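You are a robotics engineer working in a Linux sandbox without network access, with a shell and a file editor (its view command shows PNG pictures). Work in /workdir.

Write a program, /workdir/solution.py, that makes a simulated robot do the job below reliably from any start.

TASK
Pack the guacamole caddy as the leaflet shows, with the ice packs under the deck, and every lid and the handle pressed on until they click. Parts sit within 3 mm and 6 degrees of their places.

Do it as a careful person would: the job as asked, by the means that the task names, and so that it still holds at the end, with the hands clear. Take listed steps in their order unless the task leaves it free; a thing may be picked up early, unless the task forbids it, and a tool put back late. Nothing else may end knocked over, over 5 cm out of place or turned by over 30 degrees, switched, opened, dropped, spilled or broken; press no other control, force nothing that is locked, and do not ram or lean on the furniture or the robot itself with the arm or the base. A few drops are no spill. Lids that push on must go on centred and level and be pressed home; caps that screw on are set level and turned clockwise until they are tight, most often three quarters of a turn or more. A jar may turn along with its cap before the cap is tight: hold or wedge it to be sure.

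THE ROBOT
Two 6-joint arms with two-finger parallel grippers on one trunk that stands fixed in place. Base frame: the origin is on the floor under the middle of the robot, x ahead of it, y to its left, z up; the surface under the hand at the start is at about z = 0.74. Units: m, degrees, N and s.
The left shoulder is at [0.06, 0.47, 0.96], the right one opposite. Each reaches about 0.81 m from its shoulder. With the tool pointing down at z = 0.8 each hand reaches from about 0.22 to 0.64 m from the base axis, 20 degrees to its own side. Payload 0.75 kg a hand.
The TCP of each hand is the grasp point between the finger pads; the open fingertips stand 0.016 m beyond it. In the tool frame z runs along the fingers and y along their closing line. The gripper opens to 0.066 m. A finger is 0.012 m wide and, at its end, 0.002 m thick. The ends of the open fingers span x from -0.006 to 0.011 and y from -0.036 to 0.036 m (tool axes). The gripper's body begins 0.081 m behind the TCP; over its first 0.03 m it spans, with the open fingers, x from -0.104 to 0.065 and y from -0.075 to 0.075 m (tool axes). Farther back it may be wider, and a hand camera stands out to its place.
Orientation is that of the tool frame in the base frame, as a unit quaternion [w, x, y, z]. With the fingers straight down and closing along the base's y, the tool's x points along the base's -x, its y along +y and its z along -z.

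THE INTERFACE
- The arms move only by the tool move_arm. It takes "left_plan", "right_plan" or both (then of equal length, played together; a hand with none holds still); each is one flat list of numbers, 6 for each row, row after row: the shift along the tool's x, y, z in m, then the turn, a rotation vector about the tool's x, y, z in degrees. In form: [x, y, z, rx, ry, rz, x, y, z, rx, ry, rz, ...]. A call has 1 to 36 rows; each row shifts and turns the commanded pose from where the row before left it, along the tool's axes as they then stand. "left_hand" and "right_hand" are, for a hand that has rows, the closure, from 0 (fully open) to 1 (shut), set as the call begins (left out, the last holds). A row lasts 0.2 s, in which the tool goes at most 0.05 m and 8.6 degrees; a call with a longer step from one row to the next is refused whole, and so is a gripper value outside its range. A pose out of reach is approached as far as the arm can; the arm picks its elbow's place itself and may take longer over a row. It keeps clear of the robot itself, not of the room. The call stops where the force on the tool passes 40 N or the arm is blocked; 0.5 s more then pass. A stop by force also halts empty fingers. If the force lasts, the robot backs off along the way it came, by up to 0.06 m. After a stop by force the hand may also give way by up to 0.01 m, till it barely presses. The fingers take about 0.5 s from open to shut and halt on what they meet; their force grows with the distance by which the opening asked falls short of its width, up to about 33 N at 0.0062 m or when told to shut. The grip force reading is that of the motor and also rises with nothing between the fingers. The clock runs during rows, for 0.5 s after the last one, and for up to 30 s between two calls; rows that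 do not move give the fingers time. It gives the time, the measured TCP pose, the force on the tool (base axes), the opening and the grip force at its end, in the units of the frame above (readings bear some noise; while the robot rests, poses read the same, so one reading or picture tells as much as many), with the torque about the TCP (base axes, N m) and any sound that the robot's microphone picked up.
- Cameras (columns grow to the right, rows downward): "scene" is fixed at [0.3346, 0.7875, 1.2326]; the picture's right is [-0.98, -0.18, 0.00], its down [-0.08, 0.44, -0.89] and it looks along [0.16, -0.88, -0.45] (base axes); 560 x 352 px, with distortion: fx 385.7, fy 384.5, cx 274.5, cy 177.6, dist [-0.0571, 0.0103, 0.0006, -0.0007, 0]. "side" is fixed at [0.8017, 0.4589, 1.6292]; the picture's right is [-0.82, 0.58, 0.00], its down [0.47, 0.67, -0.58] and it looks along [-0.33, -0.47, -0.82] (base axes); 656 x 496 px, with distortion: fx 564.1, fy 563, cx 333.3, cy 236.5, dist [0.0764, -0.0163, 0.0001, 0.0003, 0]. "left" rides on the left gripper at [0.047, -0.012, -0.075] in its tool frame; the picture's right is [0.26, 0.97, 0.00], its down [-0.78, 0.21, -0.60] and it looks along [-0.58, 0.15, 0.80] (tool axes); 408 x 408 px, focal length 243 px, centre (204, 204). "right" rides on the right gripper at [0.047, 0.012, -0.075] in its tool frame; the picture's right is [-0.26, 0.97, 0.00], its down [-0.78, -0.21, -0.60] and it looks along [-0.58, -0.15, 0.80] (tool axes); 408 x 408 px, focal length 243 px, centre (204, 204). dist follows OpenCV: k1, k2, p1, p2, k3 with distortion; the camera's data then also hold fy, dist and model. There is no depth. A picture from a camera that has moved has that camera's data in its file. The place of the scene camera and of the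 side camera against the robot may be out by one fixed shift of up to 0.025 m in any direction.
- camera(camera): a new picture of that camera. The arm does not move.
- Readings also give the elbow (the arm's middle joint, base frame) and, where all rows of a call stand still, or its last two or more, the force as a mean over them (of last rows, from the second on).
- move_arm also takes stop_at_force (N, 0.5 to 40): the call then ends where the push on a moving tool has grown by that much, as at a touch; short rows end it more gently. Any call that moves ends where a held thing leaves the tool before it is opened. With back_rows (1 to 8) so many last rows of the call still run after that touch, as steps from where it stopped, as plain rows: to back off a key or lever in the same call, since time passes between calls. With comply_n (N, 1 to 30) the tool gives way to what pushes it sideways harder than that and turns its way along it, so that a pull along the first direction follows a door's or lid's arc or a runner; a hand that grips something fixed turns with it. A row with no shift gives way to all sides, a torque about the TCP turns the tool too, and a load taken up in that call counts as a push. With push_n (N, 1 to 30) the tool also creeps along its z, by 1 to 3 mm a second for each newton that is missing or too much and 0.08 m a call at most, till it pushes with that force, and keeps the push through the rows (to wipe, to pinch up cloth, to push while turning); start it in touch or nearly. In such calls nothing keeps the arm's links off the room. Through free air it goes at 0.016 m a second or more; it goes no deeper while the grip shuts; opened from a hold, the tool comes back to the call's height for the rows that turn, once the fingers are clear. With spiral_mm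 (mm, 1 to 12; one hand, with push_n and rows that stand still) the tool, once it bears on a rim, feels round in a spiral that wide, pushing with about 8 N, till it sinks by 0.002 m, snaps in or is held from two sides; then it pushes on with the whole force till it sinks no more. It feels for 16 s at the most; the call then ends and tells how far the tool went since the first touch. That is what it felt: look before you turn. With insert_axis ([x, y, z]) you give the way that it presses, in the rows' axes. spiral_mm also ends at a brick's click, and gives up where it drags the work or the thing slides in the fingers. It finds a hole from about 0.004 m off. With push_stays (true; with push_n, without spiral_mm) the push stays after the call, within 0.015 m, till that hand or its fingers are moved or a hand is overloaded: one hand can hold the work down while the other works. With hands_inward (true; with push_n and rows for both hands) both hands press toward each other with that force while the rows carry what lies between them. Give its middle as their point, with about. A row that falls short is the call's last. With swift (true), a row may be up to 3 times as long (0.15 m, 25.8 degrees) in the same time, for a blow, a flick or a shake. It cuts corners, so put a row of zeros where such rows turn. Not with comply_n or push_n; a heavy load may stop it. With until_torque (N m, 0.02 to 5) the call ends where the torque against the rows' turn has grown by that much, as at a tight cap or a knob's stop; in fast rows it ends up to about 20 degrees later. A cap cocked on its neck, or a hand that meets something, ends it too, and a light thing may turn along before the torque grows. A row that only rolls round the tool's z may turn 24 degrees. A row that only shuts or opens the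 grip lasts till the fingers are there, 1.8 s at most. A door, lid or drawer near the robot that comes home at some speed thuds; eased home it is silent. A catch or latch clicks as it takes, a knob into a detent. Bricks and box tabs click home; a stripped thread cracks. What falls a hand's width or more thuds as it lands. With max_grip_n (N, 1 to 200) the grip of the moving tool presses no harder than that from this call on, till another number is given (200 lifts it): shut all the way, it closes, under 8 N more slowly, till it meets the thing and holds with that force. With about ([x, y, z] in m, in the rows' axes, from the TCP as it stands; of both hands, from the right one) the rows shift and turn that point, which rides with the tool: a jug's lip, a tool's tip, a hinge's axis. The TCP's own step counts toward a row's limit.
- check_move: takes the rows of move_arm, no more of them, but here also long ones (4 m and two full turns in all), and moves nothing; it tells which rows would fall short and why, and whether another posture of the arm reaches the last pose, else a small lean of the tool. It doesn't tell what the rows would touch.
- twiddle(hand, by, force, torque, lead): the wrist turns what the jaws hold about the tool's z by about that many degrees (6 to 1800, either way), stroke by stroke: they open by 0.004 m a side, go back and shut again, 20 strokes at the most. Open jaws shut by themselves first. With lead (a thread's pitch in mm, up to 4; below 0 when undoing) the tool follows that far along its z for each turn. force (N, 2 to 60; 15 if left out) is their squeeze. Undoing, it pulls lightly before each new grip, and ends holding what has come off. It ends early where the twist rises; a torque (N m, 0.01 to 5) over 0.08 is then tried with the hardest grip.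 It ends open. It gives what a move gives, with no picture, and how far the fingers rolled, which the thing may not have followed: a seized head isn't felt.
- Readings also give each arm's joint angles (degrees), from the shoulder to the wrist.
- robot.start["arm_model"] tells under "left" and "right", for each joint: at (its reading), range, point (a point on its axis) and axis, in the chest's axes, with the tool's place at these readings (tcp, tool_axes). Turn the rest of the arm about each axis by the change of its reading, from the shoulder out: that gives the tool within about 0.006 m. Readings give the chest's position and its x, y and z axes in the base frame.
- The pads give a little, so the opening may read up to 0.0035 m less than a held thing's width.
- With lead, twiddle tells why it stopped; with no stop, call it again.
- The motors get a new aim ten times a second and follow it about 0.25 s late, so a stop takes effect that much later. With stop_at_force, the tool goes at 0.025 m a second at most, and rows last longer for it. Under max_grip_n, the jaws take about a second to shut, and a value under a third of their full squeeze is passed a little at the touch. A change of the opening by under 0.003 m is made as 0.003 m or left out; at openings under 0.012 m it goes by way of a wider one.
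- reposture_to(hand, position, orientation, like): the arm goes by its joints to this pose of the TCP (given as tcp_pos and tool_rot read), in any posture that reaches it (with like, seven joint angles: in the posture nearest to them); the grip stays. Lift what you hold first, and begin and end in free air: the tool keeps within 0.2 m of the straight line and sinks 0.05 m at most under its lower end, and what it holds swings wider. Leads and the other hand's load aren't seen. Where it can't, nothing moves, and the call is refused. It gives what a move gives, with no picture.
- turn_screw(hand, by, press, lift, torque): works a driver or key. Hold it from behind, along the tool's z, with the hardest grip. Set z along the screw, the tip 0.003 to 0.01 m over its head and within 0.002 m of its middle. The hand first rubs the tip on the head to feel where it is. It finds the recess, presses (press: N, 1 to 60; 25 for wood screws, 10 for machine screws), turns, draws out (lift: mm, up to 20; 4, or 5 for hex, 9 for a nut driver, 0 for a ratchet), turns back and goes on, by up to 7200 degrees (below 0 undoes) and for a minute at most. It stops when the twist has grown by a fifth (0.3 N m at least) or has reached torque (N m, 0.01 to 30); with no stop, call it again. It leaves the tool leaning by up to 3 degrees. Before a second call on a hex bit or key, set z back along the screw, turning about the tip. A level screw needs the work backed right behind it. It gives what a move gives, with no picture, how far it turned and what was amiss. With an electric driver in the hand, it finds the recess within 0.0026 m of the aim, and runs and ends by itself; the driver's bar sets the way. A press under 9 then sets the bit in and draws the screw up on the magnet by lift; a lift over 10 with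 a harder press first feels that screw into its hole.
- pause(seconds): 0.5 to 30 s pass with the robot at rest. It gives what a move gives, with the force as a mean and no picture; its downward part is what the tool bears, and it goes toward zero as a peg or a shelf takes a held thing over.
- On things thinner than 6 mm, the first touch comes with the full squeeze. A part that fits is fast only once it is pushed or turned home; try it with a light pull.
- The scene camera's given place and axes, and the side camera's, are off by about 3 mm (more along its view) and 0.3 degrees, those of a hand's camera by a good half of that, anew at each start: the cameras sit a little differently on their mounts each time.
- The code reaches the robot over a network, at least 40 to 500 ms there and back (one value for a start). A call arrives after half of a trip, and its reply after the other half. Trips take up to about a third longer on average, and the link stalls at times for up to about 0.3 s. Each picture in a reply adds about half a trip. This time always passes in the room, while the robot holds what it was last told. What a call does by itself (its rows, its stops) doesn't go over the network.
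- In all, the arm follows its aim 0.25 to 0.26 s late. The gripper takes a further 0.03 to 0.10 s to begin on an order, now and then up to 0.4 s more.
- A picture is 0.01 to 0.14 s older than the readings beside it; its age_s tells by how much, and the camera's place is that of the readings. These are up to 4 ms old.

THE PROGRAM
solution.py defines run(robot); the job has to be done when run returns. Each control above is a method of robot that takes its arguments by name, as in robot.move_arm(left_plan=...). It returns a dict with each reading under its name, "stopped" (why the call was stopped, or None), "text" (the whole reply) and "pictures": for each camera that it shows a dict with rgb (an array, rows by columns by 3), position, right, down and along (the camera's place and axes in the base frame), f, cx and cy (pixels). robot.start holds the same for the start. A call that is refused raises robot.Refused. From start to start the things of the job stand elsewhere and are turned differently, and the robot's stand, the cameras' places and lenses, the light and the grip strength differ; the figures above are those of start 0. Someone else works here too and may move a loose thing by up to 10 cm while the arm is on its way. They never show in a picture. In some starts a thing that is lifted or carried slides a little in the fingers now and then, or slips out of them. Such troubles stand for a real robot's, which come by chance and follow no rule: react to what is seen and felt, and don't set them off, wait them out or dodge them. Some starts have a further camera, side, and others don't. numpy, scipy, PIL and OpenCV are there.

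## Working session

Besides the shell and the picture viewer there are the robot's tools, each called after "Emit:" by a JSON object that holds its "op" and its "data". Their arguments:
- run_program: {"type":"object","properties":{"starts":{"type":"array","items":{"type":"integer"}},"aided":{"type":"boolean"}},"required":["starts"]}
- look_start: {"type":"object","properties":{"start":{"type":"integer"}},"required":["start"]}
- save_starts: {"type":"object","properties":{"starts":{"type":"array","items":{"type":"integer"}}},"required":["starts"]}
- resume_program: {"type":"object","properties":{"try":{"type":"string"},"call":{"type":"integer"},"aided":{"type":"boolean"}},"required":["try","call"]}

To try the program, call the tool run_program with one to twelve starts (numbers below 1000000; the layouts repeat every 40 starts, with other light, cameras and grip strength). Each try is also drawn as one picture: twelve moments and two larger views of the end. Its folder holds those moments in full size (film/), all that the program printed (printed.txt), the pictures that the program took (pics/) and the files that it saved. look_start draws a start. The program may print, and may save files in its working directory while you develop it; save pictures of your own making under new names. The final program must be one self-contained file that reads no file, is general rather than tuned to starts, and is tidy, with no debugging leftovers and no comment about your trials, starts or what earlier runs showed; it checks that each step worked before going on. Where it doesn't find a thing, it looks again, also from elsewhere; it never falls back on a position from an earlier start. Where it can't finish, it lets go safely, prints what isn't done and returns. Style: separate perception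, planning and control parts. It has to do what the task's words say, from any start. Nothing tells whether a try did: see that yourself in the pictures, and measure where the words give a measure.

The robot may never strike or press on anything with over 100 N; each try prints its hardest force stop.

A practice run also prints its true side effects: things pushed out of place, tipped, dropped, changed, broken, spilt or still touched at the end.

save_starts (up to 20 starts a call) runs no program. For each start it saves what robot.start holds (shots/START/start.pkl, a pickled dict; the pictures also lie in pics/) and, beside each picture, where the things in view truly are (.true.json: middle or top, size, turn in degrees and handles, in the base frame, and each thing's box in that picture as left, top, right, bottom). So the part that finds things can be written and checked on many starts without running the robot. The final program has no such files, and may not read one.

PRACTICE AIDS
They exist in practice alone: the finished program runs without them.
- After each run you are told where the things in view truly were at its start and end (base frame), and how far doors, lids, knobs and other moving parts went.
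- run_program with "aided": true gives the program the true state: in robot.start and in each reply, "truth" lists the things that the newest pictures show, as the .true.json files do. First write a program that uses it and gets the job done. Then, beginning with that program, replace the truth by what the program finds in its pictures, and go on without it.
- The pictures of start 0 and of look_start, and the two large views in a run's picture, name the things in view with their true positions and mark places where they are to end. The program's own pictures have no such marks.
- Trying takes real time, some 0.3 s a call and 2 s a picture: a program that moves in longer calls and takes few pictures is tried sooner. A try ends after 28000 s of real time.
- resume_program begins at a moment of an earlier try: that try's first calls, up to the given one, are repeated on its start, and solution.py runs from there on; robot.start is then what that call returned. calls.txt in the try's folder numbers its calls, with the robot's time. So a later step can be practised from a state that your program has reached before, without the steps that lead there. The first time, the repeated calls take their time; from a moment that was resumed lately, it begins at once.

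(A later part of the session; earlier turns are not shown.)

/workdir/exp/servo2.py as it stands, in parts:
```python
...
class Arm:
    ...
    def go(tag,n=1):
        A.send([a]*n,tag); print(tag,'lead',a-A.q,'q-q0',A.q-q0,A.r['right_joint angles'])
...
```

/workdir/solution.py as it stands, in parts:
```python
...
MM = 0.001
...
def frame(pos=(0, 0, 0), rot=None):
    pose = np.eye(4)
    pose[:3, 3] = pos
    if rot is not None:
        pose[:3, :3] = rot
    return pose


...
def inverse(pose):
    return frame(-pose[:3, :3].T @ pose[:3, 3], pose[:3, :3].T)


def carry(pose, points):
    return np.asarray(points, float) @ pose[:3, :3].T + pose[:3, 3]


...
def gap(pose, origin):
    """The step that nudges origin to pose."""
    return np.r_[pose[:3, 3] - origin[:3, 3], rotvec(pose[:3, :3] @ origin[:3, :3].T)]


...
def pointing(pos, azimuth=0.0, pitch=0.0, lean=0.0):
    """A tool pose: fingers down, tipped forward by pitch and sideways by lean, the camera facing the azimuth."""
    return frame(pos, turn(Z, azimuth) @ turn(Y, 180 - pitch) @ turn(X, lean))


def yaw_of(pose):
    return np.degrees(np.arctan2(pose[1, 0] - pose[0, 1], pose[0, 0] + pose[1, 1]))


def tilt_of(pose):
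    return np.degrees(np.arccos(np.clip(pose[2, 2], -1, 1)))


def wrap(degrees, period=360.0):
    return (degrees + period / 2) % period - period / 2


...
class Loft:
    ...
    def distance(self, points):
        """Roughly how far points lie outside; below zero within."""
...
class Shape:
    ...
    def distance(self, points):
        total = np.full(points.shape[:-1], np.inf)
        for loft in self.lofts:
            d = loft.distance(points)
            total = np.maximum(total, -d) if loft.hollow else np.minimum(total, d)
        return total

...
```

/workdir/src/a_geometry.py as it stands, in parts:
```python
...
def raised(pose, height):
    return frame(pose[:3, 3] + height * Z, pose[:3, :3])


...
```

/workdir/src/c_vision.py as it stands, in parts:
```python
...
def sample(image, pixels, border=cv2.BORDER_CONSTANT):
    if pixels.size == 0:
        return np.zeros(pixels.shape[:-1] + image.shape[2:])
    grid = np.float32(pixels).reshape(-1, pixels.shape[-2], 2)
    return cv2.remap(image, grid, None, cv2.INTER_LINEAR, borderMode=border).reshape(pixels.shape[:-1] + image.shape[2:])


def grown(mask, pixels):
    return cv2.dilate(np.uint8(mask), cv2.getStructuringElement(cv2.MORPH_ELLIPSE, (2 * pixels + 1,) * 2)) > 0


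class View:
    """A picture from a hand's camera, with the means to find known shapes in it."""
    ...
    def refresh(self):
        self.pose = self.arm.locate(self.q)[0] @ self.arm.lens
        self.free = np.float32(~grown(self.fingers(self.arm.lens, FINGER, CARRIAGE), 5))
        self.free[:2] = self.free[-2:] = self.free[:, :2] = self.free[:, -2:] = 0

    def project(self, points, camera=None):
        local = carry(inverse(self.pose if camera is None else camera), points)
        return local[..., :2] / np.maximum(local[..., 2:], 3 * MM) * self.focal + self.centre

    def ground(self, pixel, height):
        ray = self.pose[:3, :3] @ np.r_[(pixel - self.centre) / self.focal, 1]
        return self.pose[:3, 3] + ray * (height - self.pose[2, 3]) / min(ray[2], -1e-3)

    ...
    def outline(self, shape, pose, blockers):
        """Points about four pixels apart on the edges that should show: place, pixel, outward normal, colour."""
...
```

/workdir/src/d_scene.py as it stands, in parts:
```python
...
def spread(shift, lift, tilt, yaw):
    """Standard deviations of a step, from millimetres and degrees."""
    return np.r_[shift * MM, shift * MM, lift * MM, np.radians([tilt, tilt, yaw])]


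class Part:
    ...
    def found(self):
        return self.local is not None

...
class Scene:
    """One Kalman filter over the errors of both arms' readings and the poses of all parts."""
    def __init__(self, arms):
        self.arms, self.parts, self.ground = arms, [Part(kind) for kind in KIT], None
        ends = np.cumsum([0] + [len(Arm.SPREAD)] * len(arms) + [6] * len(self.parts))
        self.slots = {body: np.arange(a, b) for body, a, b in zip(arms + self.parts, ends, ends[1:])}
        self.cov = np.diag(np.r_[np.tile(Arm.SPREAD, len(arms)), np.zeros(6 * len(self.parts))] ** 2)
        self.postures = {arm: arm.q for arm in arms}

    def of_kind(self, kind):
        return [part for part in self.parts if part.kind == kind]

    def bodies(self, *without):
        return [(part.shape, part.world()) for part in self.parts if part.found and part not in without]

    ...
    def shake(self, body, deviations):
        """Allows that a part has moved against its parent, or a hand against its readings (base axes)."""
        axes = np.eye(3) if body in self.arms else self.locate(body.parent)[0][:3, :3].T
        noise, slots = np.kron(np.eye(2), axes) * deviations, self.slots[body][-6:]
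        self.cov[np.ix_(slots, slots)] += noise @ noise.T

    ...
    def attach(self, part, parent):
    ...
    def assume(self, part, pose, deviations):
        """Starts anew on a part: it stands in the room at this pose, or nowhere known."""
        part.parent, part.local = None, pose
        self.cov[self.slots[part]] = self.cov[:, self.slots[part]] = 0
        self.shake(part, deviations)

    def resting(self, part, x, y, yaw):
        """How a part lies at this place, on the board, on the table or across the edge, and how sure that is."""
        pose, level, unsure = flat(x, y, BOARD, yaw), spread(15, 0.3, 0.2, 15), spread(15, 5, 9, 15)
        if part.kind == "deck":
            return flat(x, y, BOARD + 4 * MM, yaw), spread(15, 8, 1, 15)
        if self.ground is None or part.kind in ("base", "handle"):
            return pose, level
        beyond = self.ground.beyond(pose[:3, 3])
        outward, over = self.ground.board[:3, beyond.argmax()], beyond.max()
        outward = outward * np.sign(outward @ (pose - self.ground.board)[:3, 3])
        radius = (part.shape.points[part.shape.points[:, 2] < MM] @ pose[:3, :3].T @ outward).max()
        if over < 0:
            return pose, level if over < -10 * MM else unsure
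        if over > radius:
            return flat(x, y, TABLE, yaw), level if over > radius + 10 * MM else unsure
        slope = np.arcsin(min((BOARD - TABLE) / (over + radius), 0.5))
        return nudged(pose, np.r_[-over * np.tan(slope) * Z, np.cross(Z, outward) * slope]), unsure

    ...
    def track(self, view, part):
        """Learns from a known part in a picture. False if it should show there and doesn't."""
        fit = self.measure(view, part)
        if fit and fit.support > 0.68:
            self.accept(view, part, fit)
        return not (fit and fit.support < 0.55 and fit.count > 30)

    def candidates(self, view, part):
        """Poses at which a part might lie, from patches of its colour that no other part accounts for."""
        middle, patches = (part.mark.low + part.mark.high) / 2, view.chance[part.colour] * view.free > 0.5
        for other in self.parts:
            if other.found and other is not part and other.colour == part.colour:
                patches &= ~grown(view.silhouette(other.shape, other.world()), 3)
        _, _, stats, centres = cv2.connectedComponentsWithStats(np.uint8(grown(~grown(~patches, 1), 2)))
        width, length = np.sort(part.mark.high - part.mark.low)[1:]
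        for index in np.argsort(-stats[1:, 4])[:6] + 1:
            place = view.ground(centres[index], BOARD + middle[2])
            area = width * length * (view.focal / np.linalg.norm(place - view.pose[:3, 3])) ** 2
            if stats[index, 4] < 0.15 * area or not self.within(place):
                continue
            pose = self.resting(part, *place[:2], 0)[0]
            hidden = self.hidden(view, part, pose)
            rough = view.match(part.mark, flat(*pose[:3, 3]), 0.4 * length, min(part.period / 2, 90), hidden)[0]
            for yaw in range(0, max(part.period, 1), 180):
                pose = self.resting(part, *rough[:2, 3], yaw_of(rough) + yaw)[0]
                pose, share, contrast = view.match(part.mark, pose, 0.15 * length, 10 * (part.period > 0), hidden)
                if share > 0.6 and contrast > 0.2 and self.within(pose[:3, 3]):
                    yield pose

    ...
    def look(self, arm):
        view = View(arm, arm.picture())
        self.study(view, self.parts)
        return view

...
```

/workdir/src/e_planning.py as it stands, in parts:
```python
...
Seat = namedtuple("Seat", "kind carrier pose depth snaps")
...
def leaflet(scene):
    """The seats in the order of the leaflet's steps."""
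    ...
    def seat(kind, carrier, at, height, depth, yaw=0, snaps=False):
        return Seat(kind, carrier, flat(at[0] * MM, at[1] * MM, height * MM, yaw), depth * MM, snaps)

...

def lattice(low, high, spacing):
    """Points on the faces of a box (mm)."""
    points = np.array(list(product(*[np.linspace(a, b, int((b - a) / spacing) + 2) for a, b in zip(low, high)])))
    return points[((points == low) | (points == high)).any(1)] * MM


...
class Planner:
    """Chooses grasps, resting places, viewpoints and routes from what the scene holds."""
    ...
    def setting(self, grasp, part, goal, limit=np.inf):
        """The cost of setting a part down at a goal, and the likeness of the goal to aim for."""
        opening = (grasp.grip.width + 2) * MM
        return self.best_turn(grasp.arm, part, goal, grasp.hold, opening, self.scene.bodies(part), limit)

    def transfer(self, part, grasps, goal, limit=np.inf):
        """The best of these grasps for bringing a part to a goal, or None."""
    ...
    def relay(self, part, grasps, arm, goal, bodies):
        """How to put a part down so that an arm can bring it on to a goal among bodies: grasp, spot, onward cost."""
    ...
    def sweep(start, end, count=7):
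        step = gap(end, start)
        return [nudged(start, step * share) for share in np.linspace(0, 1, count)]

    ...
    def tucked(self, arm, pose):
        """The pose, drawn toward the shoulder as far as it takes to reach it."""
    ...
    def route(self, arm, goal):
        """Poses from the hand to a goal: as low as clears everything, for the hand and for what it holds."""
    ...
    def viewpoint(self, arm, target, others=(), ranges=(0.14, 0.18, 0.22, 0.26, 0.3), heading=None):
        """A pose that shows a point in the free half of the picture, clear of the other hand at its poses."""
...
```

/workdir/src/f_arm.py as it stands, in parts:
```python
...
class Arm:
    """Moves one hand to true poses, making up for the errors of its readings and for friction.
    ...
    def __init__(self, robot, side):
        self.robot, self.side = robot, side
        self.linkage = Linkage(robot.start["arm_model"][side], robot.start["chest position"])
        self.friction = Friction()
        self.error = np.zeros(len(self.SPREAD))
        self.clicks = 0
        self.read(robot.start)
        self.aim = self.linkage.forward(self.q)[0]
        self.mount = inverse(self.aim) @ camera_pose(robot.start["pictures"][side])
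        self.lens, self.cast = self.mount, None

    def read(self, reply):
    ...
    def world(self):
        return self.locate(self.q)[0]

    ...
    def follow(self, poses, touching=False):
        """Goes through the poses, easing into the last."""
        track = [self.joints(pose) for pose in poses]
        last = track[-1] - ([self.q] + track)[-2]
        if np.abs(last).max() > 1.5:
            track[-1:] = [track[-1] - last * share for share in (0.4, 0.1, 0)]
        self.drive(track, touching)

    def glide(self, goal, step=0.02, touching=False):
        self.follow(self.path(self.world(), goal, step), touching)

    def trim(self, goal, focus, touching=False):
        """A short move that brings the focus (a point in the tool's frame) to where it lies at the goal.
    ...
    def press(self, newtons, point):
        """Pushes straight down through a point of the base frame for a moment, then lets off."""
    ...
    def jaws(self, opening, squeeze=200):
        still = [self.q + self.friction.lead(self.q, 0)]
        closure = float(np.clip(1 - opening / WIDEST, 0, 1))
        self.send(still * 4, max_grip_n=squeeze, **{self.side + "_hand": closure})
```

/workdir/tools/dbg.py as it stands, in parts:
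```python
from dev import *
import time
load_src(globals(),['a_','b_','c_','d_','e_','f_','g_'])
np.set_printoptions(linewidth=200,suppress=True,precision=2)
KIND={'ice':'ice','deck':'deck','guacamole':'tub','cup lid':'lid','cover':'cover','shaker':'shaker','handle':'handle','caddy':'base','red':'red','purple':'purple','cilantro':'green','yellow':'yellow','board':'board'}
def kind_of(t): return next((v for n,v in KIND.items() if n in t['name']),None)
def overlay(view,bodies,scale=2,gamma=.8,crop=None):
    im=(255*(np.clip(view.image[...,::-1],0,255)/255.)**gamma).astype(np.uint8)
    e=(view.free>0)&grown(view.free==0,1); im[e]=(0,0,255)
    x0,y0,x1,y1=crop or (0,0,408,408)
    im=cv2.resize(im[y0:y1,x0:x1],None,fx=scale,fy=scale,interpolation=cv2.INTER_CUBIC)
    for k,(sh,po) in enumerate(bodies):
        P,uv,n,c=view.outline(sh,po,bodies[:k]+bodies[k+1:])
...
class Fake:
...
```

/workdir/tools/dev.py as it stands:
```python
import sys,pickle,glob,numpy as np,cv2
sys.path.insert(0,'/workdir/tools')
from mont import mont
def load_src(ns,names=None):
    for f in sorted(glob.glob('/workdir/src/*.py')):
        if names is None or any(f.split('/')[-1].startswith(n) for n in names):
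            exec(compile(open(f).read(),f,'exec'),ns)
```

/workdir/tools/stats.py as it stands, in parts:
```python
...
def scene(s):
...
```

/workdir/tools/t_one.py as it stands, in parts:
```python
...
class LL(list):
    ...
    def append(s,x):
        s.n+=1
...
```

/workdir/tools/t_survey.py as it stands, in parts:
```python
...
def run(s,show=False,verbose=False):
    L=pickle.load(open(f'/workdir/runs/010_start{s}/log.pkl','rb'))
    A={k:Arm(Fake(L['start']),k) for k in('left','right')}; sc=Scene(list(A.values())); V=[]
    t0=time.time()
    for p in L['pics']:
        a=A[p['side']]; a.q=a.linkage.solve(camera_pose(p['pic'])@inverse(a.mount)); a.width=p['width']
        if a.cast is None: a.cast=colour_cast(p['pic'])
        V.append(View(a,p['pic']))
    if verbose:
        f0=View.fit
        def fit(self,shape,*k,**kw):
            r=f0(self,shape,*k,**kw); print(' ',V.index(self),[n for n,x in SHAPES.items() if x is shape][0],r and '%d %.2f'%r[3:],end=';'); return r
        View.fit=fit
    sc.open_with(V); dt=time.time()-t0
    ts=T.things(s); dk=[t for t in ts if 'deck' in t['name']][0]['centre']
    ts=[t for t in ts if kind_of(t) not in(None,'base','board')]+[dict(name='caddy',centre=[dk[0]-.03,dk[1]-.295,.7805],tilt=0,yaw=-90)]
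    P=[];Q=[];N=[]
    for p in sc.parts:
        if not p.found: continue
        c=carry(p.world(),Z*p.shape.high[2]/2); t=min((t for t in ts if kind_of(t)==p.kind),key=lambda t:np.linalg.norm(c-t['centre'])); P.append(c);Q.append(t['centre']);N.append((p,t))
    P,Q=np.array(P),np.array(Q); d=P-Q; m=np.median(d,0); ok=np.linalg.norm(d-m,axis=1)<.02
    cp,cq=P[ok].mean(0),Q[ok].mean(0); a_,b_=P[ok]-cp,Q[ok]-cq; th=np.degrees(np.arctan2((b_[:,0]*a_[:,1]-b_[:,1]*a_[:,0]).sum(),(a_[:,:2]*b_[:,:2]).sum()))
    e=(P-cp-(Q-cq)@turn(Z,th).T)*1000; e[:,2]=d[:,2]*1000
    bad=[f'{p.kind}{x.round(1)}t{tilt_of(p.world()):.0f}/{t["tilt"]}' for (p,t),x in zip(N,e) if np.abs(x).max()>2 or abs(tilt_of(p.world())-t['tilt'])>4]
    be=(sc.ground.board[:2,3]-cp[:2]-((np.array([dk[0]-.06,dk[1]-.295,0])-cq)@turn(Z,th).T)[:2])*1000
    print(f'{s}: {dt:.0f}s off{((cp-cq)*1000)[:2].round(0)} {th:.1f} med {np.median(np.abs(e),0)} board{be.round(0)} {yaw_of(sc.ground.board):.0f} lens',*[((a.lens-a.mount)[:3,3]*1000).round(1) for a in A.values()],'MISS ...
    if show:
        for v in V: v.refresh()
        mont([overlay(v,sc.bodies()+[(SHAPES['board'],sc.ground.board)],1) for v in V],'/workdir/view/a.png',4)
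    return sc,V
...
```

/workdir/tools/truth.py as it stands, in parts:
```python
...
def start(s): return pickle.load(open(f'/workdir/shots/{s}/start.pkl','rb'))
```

```bash
cd /workdir && cat > src/g_hands.py <<'E'


# ======================================================================
# Control: taking, carrying and setting parts
# ======================================================================


class Trouble(Exception):
    """A step did not work out; the text says what was seen or felt."""


LOOSE, SETTLED, SLIP = spread(5, 1, 1, 5), spread(1, 1, 1, 1), spread(1, 1, 1.5, 1.5)
PARKING = {"left": pointing((0.28, 0.38, 1.02)), "right": pointing((0.28, -0.47, 1.02))}
SQUEEZE = {kind: 18 for kind in ("tub", *CUP_HOLES)}


def misfit(part, pose, goal):
    """How far a part's foot is off a goal sideways, at the worst point."""
    foot = part.shape.points[part.shape.points[:, 2] < 4.5 * MM] if part.period else np.zeros((1, 3))
    return np.linalg.norm((carry(pose, foot) - carry(goal, foot))[:, :2], axis=1).max()


class Hands:
    """The moves of both hands, each checked by the cameras and the readings."""

    def __init__(self, scene, planner):
        self.scene, self.planner = scene, planner

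    def held(self, arm):
        return next((part for part in self.scene.parts if part.parent is arm), None)

    def other(self, arm):
        return next(each for each in self.scene.arms if each is not arm)

    def check(self, arm):
        part = self.held(arm)
        if part and arm.width < arm.bite - 4 * MM:
            self.scene.attach(part, None)
            self.scene.shake(part, 5 * LOOSE)
            raise Trouble(f"the {part.kind} left the fingers")
        if arm.stopped:
            raise Trouble(f"the {arm.side} hand was stopped: {arm.stopped}")

    def travel(self, arm, goal):
        arm.follow(self.planner.route(arm, goal))
        self.check(arm)

    def park(self, arm):
        if distance(arm.world(), PARKING[arm.side]) > 0.06:
            self.travel(arm, PARKING[arm.side])

    def sight(self, arm, *parts):
        """Takes a picture, and tells whether these parts were all made out in it."""
        view = self.scene.look(arm)
        for part in parts:
            if part.seen_in is not view:
                self.scene.recover(view, part)
        return all(part.seen_in is view for part in parts)

    def settle(self, arm, goal, focus=0 * Z, within=0.5 * MM):
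        """Trims a hand's pose by its readings."""
        for _ in range(4):
            step = gap(goal @ frame(focus), arm.world() @ frame(focus))
            if np.hypot(*step[:2]) < within and abs(step[2]) < 2 * within and np.linalg.norm(step[3:]) < within / 0.06:
                break
            arm.trim(goal, focus)
            self.check(arm)

    def seize(self, part, grasp):
        """Closes a hand on a part, looking twice on the way in."""
        arm, grip, planned = grasp.arm, grasp.grip, part.world()
        self.park(self.other(arm))
        arm.jaws(grip.opening * MM)
        brink = part.shape.high[2] - grip.floor * MM
        self.travel(arm, raised(planned @ grasp.hold, brink + 50 * MM))
        for height in (brink + 8 * MM, 0):
            self.scene.loosen(part)
            if not self.sight(arm, part):
                self.scene.assume(part, None, 0 * LOOSE)
                raise Trouble(f"the {part.kind} is not where it was")
            if (np.abs(gap(part.world(), planned)) > spread(15, 15, 12, 12)).any():
                raise Trouble(f"the {part.kind} has moved")
            arm.glide(raised(part.world() @ grasp.hold, height), 8 * MM)
            self.check(arm)
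        self.settle(arm, part.world() @ grasp.hold, within=0.8 * MM)
        arm.jaws(0, SQUEEZE.get(part.kind, 200))
        if not -5 * MM < arm.width - grip.width * MM < 3 * MM:
            self.scene.shake(part, LOOSE)
            raise Trouble(f"the fingers closed to {arm.width / MM:.0f} mm on the {part.kind}")
        arm.bite = arm.width
        self.scene.attach(part, arm)
        self.scene.shake(part, SLIP)

    def take(self, part, grasp):
        arm = grasp.arm
        self.seize(part, grasp)
        arm.glide(raised(arm.world(), 45 * MM), 8 * MM)
        self.check(arm)
        self.sight(arm, part)

    def release(self, arm, part, grip, parent):
        """Opens the fingers a little, and draws them up and away."""
        self.scene.attach(part, parent)
        self.scene.shake(part, SETTLED)
        arm.jaws((grip.width + (3 if part.kind == "ice" else 7)) * MM)
        arm.glide(raised(arm.world(), part.shape.high[2] - grip.floor * MM + 45 * MM), 8 * MM)
        self.check(arm)

    def align(self, arm, part, carrier, goal, height):
        """Brings a held part over its goal, till a picture shows that it is there."""
        for _ in range(6):
            self.settle(arm, raised(goal(), height) @ inverse(part.local), part.local[:3, 3], 0.35 * MM)
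            self.scene.shake(part, SLIP / 4)
            if self.sight(arm, part, carrier) and misfit(part, part.world(), goal()) < 0.7 * MM:
                return

    def sink(self, arm, part, goal):
        """Lowers a held part onto its goal in short steps, till it is there or sticks. Gives what is left to go."""
        stalls, left = 0, (part.world() - goal())[2, 3]
        while stalls < 3 and left > 0.5 * MM:
            height = max(left - 6 * MM, -0.5 * MM) - stalls * 3 * MM
            arm.trim(raised(goal(), height) @ inverse(part.local), part.local[:3, 3], touching=True)
            self.check(arm)
            before, left = left, (part.world() - goal())[2, 3]
            stalls = stalls + 1 if before - left < 0.8 * MM else 0
        return left

    def snap(self, arm, part):
        """Presses a part on, harder each time, till it clicks."""
        clicks = arm.clicks
        for newtons in (10, 16, 22, 28, 34):
            if arm.clicks == clicks:
                arm.press(newtons, part.world()[:3, 3])
        return arm.clicks > clicks

    def put(self, part, grasp, seat):
        """Sets a held part into a seat or down on a spot, and lets go of it."""
        arm = grasp.arm
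        like = self.planner.setting(grasp._replace(hold=inverse(part.local)), part, place_of(seat))[1]
        if like is None:
            like = self.planner.setting(grasp, part, place_of(seat))[1]

        def goal():
            return place_of(seat) @ like

        self.travel(arm, raised(goal(), seat.depth + 30 * MM) @ inverse(part.local))
        self.scene.shake(part, SLIP)
        self.sight(arm, part)
        if seat.carrier:
            arm.glide(raised(goal(), seat.depth + 4 * MM) @ inverse(part.local), 8 * MM)
            self.align(arm, part, seat.carrier, goal, seat.depth + 4 * MM)
        clicks = arm.clicks
        left = self.sink(arm, part, goal)
        if seat.snaps and arm.clicks == clicks and not self.snap(arm, part):
            raise Trouble(f"the {part.kind} did not click")
        if not seat.snaps and left > 3 * MM:
            raise Trouble(f"the {part.kind} stuck {left / MM:.0f} mm above its place")
        self.release(arm, part, grasp.grip, seat.carrier and self.scene.base)
        self.sight(arm, part)

    def draw(self, base, grasp, goal):
        """Slides the base over the board by its wall."""
        arm = grasp.arm
        self.seize(base, grasp)
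        arm.follow([raised(pose, 1.5 * MM) @ inverse(base.local)
                    for pose in self.planner.sweep(base.world(), goal, 18)] + [goal @ inverse(base.local)], touching=True)
        self.check(arm)
        self.release(arm, base, grasp.grip, None)
        self.scene.assume(base, *self.scene.resting(base, *base.world()[:2, 3], yaw_of(base.world())))
        self.sight(arm, base)
E
cat > src/h_task.py <<'E'


# ======================================================================
# The job
# ======================================================================

SURVEY = {"left": [(0.26, 0.06, 1.05, 0, 0), (0.43, 0.06, 1.0, -10, 18), (0.48, 0.27, 1.0, 0, 14), (0.26, 0.33, 1.05, 0, 0)],
          "right": [(0.26, -0.45, 1.05, 0, 0), (0.48, -0.46, 1.0, 0, 14), (0.46, -0.2, 1.0, 10, 14), (0.26, -0.2, 1.05, 0, 0)]}


class Packer:
    """Works through the leaflet."""

    def __init__(self, robot):
        self.left, self.right = Arm(robot, "left"), Arm(robot, "right")
        self.scene = Scene([self.left, self.right])
        self.planner = Planner(self.scene)
        self.hands = Hands(self.scene, self.planner)
        self.seats, self.packed = leaflet(self.scene), []
        self.berthed = False

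    def survey(self):
        views = []
        for arm in self.scene.arms:
            for x, y, z, azimuth, pitch in SURVEY[arm.side]:
                arm.glide(self.planner.tucked(arm, pointing((x, y, z), azimuth, pitch)), 0.04)
                views.append(View(arm, arm.picture()))
        self.scene.open_with(views)

    def seek(self, part):
        """Looks for a part from one viewpoint after another, till it is found."""
        for arm, target in self.planner.round(self.scene.ground.board[:3, 3]):
            if part.found:
                return
            pose = self.planner.viewpoint(arm, target, ranges=(0.2, 0.25, 0.3))
            if pose is not None:
                self.hands.park(self.hands.other(arm))
                self.hands.travel(arm, pose)
                self.scene.look(arm)
        if not part.found:
            raise Trouble(f"the {part.kind} is nowhere to be seen")

    def stage(self, part, grasps, goal, bodies, gain=-np.inf):
        """Puts a part down on the table, from where the right hand can bring it to a goal; False if that's no help."""
        plan = self.planner.relay(part, grasps, self.right, goal, bodies)
        if plan is None or plan[2] > -gain:
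            return False
        self.hands.take(part, plan[0])
        self.hands.put(part, plan[0], Seat(part.kind, None, plan[1], 0, False))
        return True

    def fetch_base(self):
        """One step toward having the base within the right hand's reach: clears a part away, or draws the base."""
        base = self.scene.base
        berth, blocking = self.planner.berth(self.right, base)
        self.planner.reserved = [(base.shape, pose) for pose in self.planner.sweep(base.world(), berth)]
        if blocking:
            part = blocking[0]
            goal = berth @ frame(0.04 * Z) @ next(seat.pose for seat in self.seats if seat.kind == part.kind)
            if not self.stage(part, self.planner.grasps(part, self.scene.arms), goal, []):
                raise Trouble(f"the {part.kind} can't be cleared away")
            return
        grasp = self.planner.transfer(base, self.planner.grasps(base, [self.right]), berth)
        if grasp is None:
            raise Trouble("the base can't be reached")
        self.hands.draw(base, grasp, berth)
        self.planner.reserved, self.berthed = [], True

    def fill(self, seat):
        """One step toward filling a seat: brings a part into it, or nearer."""
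        goal = place_of(seat)
        part = min((each for each in self.scene.of_kind(seat.kind) if each not in self.packed),
                   key=lambda each: each.world()[0, 3] if each.found else np.inf)
        self.seek(part)
        grasps = self.planner.grasps(part, self.scene.arms)
        grasp = self.planner.transfer(part, grasps, goal)
        if (grasp is None or grasp.cost > 11) and self.stage(part, grasps, goal, self.scene.bodies(part),
                                                             2 - grasp.cost if grasp else -np.inf):
            return
        if grasp is None:
            raise Trouble(f"the {part.kind} can't be reached")
        self.hands.take(part, grasp)
        self.hands.put(part, grasp, seat)
        self.packed.append(part)

    def step(self):
        if self.scene.ground is None:
            self.survey()
            for part in self.scene.parts:
                self.seek(part)
        elif not self.berthed:
            self.fetch_base()
        else:
            self.fill(self.seats[len(self.packed)])

    def work(self):
        while len(self.packed) < len(self.seats):
            self.step()


def run(robot):
    Packer(robot).work()
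E
python - <<'E'
p='/workdir/src/e_planning.py'; s=open(p).read()
s=s.replace('''def lattice(''','''def place_of(seat):
    return seat.carrier.world() @ seat.pose if seat.carrier else seat.pose


def lattice(''')
s+='''
    def round(self, near):
        """Points all over the work area, the nearest first, each with the arm that is to look at it."""
        points = carry(self.scene.ground.board, list(product((-0.27, -0.1, 0.06), np.linspace(-0.44, 0.44, 6), [0.02])))
        return [(min(self.scene.arms, key=lambda arm: np.linalg.norm(point - arm.linkage.shoulder)), point)
                for point in sorted(points, key=lambda point: np.linalg.norm(point - near))]
'''
open(p,'w').write(s)
p='/workdir/src/d_scene.py'; s=open(p).read()
s=s.replace('''        self.postures = {arm: arm.q for arm in arms}
''','''        self.postures = {arm: arm.q for arm in arms}
        self.base = self.of_kind("base")[0]
''')
s=s.replace('''    def resting(self''','''    def loosen(self, part):
        """Allows that a part has been pushed a little since it was last seen."""
        self.shake(part, spread(3, 0.5 + tilt_of(part.world()) / 8, 0.5 + tilt_of(part.world()) / 4, 3))

    def resting(self''')
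s=s.replace('''    def candidates(self''','''    def recover(self, view, part):
        """Tries again on a part that didn't fit where it was expected, allowing for a greater move."""
        before = self.cov
        for deviations in (spread(4, 4, 6, 6), spread(10, 10, 15, 15)):
            self.cov = before.copy()
            self.shake(part, deviations)
            self.track(view, part)
            if part.seen_in is view:
                return
        self.cov = before

    def candidates(self''')
open(p,'w').write(s)
p='/workdir/src/f_arm.py'; s=open(p).read()
s=s.replace("        self.clicks = 0\n","        self.clicks, self.bite = 0, None\n")
open(p,'w').write(s)
E
cat > src/z_dev.py <<'E'


# ---------------- dev hooks ----------------
import sys,os,pickle,time,traceback,types,json
np.set_printoptions(linewidth=200,suppress=True,precision=1)
DEV=json.loads('@@DEV@@')
KINDS={'ice':'ice','deck':'deck','guacamole':'tub','cup lid':'lid','cover':'cover','shaker':'shaker','handle':'handle','caddy':'base','red':'red','purple':'purple','cilantro':'green','yellow':'yellow'}
class Log:
    f=None; n=0; t=0; truth={}; pics=0; last=None
def log(*a):
    Log.f.write(' '.join(('%.1f'%x if isinstance(x,(float,np.floating)) else str(x)) for x in a)+'\n'); Log.f.flush()
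def mmdeg(s): return np.r_[s[:3]*1000,np.degrees(s[3:])]
class Spy:
    def __init__(s,r): s.r=r; s.start=r.start; s.Refused=r.Refused
    def __getattr__(s,n):
        def call(**k):
            rep=getattr(s.r,n)(**k); Log.n+=1; Log.t=rep.get('t',Log.t); Log.last=rep
            extra=[l for l in rep['text'].split('\n') if any(w in l.lower() for w in('click','sound','thud','short','reach','slid','left the'))]
            if rep['stopped'] or extra: log('   !call',Log.n,n,rep['stopped'],extra)
            return rep
        return call
def overlay(view,bodies,scale=2,gamma=.8):
    im=(255*(np.clip(view.image[...,::-1],0,255)/255.)**gamma).astype(np.uint8)
    e=(view.free>0)&grown(view.free==0,1); im[e]=(0,0,255)
    im=cv2.resize(im,None,fx=scale,fy=scale,interpolation=cv2.INTER_CUBIC)
    for k,(sh,po) in enumerate(bodies):
        if sample(view.free,view.project(carry(po,sh.points))).mean()<.03: continue
        P,uv,n,c=view.outline(sh,po,bodies[:k]+bodies[k+1:])
        for (u,v),ci in zip(uv,c): cv2.circle(im,(int(((u+.5)*scale-.5)*16),int(((v+.5)*scale-.5)*16)),12,(255,0,255) if ci else (0,255,255),-1,cv2.LINE_AA,4)
    return np.ascontiguousarray(im[::-1,::-1])
class Pk(pickle.Pickler):
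    def persistent_id(s,o):
        if isinstance(o,Spy): return ('robot',0)
        if isinstance(o,View): return ('none',0)
        if isinstance(o,Shape):
            for k,v in SHAPES.items():
                if v is o: return ('shape',k)
            for k,v in MARKS.items():
                if v is o: return ('mark',k)
        if isinstance(o,type) and globals().get(o.__name__) is o and o.__name__ in OWN: return ('class',o.__name__)
class Un(pickle.Unpickler):
    def persistent_load(s,p): return {'robot':lambda k:s.robot,'none':lambda k:None,'shape':SHAPES.get,'mark':MARKS.get,'class':globals().get}[p[0]](p[1])
OWN=['Packer','Hands','Planner','Scene','Part','Arm','Linkage','Friction','Ground','Seat','Grip','Grasp']
def dump(o,name):
    with open(name,'wb') as f: Pk(f).dump(o)
def undump(name,robot):
    with open(name,'rb') as f:
        u=Un(f); u.robot=robot; return u.load()
def show(x):
    if isinstance(x,Part): return x.kind
    if isinstance(x,Arm): return x.side
    if isinstance(x,Grasp): return '%s%s/h%.0f/p%.0f/c%.1f'%(x.arm.side,x.grip.at,x.grip.heading,np.degrees(np.arccos(-x.hold[2,2])),x.cost)
    if isinstance(x,Seat): return 'seat%s'%(place_of(x)[:3,3]*1000)
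    if isinstance(x,np.ndarray) and x.shape==(4,4): return '%s/az%.0f/p%.0f'%(x[:3,3]*1000,np.degrees(np.arctan2(-x[0,1],x[1,1])),np.degrees(np.arccos(np.clip(abs(x[2,2]),0,1))))
    if isinstance(x,(float,np.floating)): return '%.4g'%x
    if isinstance(x,(int,bool,np.bool_,str)): return str(x)
    return ''
def trace(cls,name,ind,ret=False):
    f=getattr(cls,name)
    def g(self,*a,**k):
        log(' '*ind+'#%d t%.0f %s'%(Log.n,Log.t,name),*map(show,a))
        try: r=f(self,*a,**k)
        except Trouble as e:
            if not getattr(e,'told',0): e.told=1; log('TROUBLE',e); print('#%d TROUBLE'%Log.n,e)
            raise
        if ret: log(' '*ind+'-> %s'%name,show(r))
        return r
    setattr(cls,name,g)
def hook():
    for n in('take','put','draw'): trace(Hands,n,0)
    for n in('release','travel','align'): trace(Hands,n,1)
    for n in('sink','snap'): trace(Hands,n,1,True)
    def moved(name):
        f=getattr(Arm,name)
        def g(self,*a,**k):
            b=self.world(); f(self,*a,**k); w=self.world()
            goal=a[0] if name=='trim' else a[0][-1] if name=='follow' else b
            if name=='trim': e=gap(w@frame(a[1]),goal@frame(a[1]))
            else: e=gap(w,goal)
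            log('    #%d %s'%(Log.n,name),show(a[0]) if name in('jaws','press') else '','moved',(w-b)[:3,3]*1000,'err',mmdeg(e),'F',self.force,'w',self.width*1000)
        setattr(Arm,name,g)
    for n in('trim','follow','press','jaws'): moved(n)
    pic0=Arm.picture
    def picture(self):
        p=pic0(self); Log.pics+=1; Log.pic=p; return p
    Arm.picture=picture
    acc0=Scene.accept; meas0=Scene.measure; fits=[]
    def measure(self,view,part,start=None):
        r=meas0(self,view,part,start)
        if r: fits.append('%s:%d/%.2f'%(part.kind[:3],r.count,r.support))
        return r
    Scene.measure=measure
    study0=Scene.study
    def study(self,view,parts):
        if self.ground is None or getattr(view,'old',0) or not hasattr(self,'live'):
            return study0(self,view,parts)
        fits.clear(); dump(dict(scene=self,arm=view.arm,pic=Log.pic,truth=Log.last.get('truth')),'look%03d.pkl'%Log.n)
        held=[p for p in self.parts if p.parent in self.arms]; before=[p.local for p in held]
        study0(self,view,parts)
        log('   #%d look'%Log.n,view.arm.side,*fits,*['inhand%s'%mmdeg(gap(p.local,b)) for p,b in zip(held,before)])
        T=Log.last.get('truth')
        if T:
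            E={}
            for p in self.parts:
                if p.found and p.seen_in is view:
                    c=carry(p.world(),Z*p.shape.high[2]/2); ts=[t for t in T if next((v for n,v in KINDS.items() if n in t['name']),0)==p.kind]
                    if ts:
                        t=min(ts,key=lambda t:np.linalg.norm(c-t['centre'])); E[p]='%s%s'%(p.kind[:3],np.round((c-t['centre'])*1000).astype(int))+('t%.0f/%d'%(tilt_of(p.world()),t['tilt']) if t['tilt'] or tilt_of(p.world())>1 else '')
            log('      err',*E.values())
        cv2.imwrite('look%03d.jpg'%Log.n,overlay(view,self.bodies()))
    Scene.study=study
    open0=Scene.open_with
    def open_with(self,views):
        open0(self,views); self.live=1
        log('survey missing',[p.kind for p in self.parts if not p.found])
        cv2.imwrite('survey.jpg',np.vstack([np.hstack([(v.refresh(),overlay(v,self.bodies(),1))[1] for v in views[i:i+4]]) for i in(0,4)]))
    Scene.open_with=open_with
    step0=Packer.step
    def step(self):
        dump(self,'ckpt%03d.pkl'%Log.n); log('== call',Log.n,'t',Log.t,'packed',len(self.packed),'cpu',time.process_time())
        if len(self.packed)>=DEV.get('until',99): raise SystemExit
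        n=len(self.packed); step0(self)
        if len(self.packed)>n:
            p=self.packed[-1]; s=self.seats[n]; rel=inverse(place_of(s))@p.world(); log('SEATED',p.kind,rel[:3,3]*1000,'tilt',tilt_of(rel),'yaw',wrap(yaw_of(rel),p.period or 1))
    Packer.step=step
run_plain=run
def run(robot):
    Log.f=open('log.txt','w'); hook(); spy=Spy(robot); t0=time.time()
    try:
        if robot.start.get('t',0)>0:
            Log.n=int(DEV['ckpt'].split('ckpt')[-1][:3]); P=undump(DEV['ckpt'],spy); P.seats=leaflet(P.scene); P.work()
        else: run_plain(spy)
    except SystemExit: pass
    except Exception:
        tb=traceback.format_exc(); log(tb); print(tb[-400:])
    print('calls',Log.n,'pics',Log.pics,'t',Log.t,'real %.0f cpu %.0f'%(time.time()-t0,time.process_time()))
E
cat > build.py <<'E'
import sys,glob,json
final='final' in sys.argv
opt=dict(a.split('=') for a in sys.argv[1:] if '=' in a)
opt={k:int(v) if v.isdigit() else v for k,v in opt.items()}
if 'ckpt' in opt: opt['ckpt']='/workdir/runs/'+opt['ckpt']
s=''.join(open(f).read() for f in sorted(glob.glob('/workdir/src/*.py')) if not(final and 'z_dev' in f))
s=s.replace('@@DEV@@',json.dumps(opt)); compile(s,'solution.py','exec'); open('/workdir/solution.py','w').write(s); print(len(s.split('\n')),'lines',opt)
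E
sed -i "s/load_src(globals(),\['a_','b_','c_','d_','e_','f_','g_'\])/load_src(globals(),['a_','b_','c_','d_','e_','f_','g_','h_'])/" tools/dbg.py
python build.py until=3
```

```text
1710 lines {'until': 3}
```

Emit:
{"op": "run_program", "data": {"starts": [0], "aided": true}}

```text
start 0: the program ran to its end; ended at 132 s after 68 calls; force stops 0; side effects: none; picture: runs/011_start0/film.png
truly, at the start (base frame, m): blue ice pack middle [0.489, 0.295, 0.761], turned -26.0 degrees; blue ice pack middle [0.465, 0.118, 0.761], turned -20.0 degrees; white cup deck middle [0.65, 0.195, 0.765], turned -90.0 degrees; guacamole tub middle [0.459, -0.057, 0.777], turned 67.0 degrees; red tomato cup middle [0.63, -0.305, 0.777], turned -90.0 degrees; purple onion cup middle [0.712, -0.305, 0.777], turned -90.0 degrees; green cilantro cup middle [0.648, -0.418, 0.777], turned 2.0 degrees; yellow corn cup middle [0.712, -0.39, 0.777], turned -90.0 degrees; orange chili shaker middle [0.59, -0.455, 0.8], turned -90.0 degrees; green tub cover middle [0.472, -0.178, 0.764], turned 0.0 degrees; white cup lid middle [0.546, -0.305, 0.764], turned -90.0 degrees; white cup lid middle [0.546, -0.392, 0.764], turned -90.0 degrees; white cup lid middle [0.416, -0.299, 0.761], turned 38.0 degrees; white cup lid middle [0.414, -0.433, 0.761], turned -99.0 degrees; carrying handle middle [0.59, -0.508, 0.825], turned 0.0 degrees; teal caddy base middle [0.62, -0.1, 0.78], turned -90.0 degrees
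truly, at the end (base frame, m): blue ice pack middle [0.489, 0.295, 0.761], turned -26.0 degrees; blue ice pack middle [0.465, 0.118, 0.761], turned -20.0 degrees; white cup deck middle [0.65, 0.195, 0.765], turned -90.0 degrees; guacamole tub middle [0.295, -0.311, 0.765], turned 150.0 degrees; red tomato cup middle [0.63, -0.305, 0.777], turned -90.0 degrees; purple onion cup middle [0.712, -0.305, 0.777], turned -90.0 degrees; green cilantro cup middle [0.648, -0.418, 0.777], turned 2.0 degrees; yellow corn cup middle [0.712, -0.39, 0.777], turned -90.0 degrees; orange chili shaker middle [0.59, -0.455, 0.8], turned -90.0 degrees; green tub cover middle [0.293, -0.514, 0.752], turned -107.0 degrees; white cup lid middle [0.546, -0.305, 0.764], turned -90.0 degrees; white cup lid middle [0.546, -0.392, 0.764], turned -90.0 degrees; white cup lid middle [0.416, -0.299, 0.761], turned 38.0 degrees; white cup lid middle [0.414, -0.433, 0.761], turned -99.0 degrees; carrying handle middle [0.59, -0.508, 0.825], turned 0.0 degrees; long walnut board middle [0.59, -0.1, 0.758], turned -90.0 degrees
#68 TROUBLE the base has moved
ase
    self.hands.draw(base, grasp, berth)
    ~~~~~~~~~~~~~~~^^^^^^^^^^^^^^^^^^^^
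  File "solution.py", line 1635, in g
    try: r=f(self,*a,**k)
           ~^^^^^^^^^^^^^
  File "solution.py", line 1465, in draw
    self.seize(base, grasp)
    ~~~~~~~~~~^^^^^^^^^^^^^
  File "solution.py", line 1383, in seize
    raise Trouble(f"the {part.kind} has moved")
<run_path>.Trouble: the base has moved

calls 68 pics 20 t 131.5 real 168 cpu 11
```

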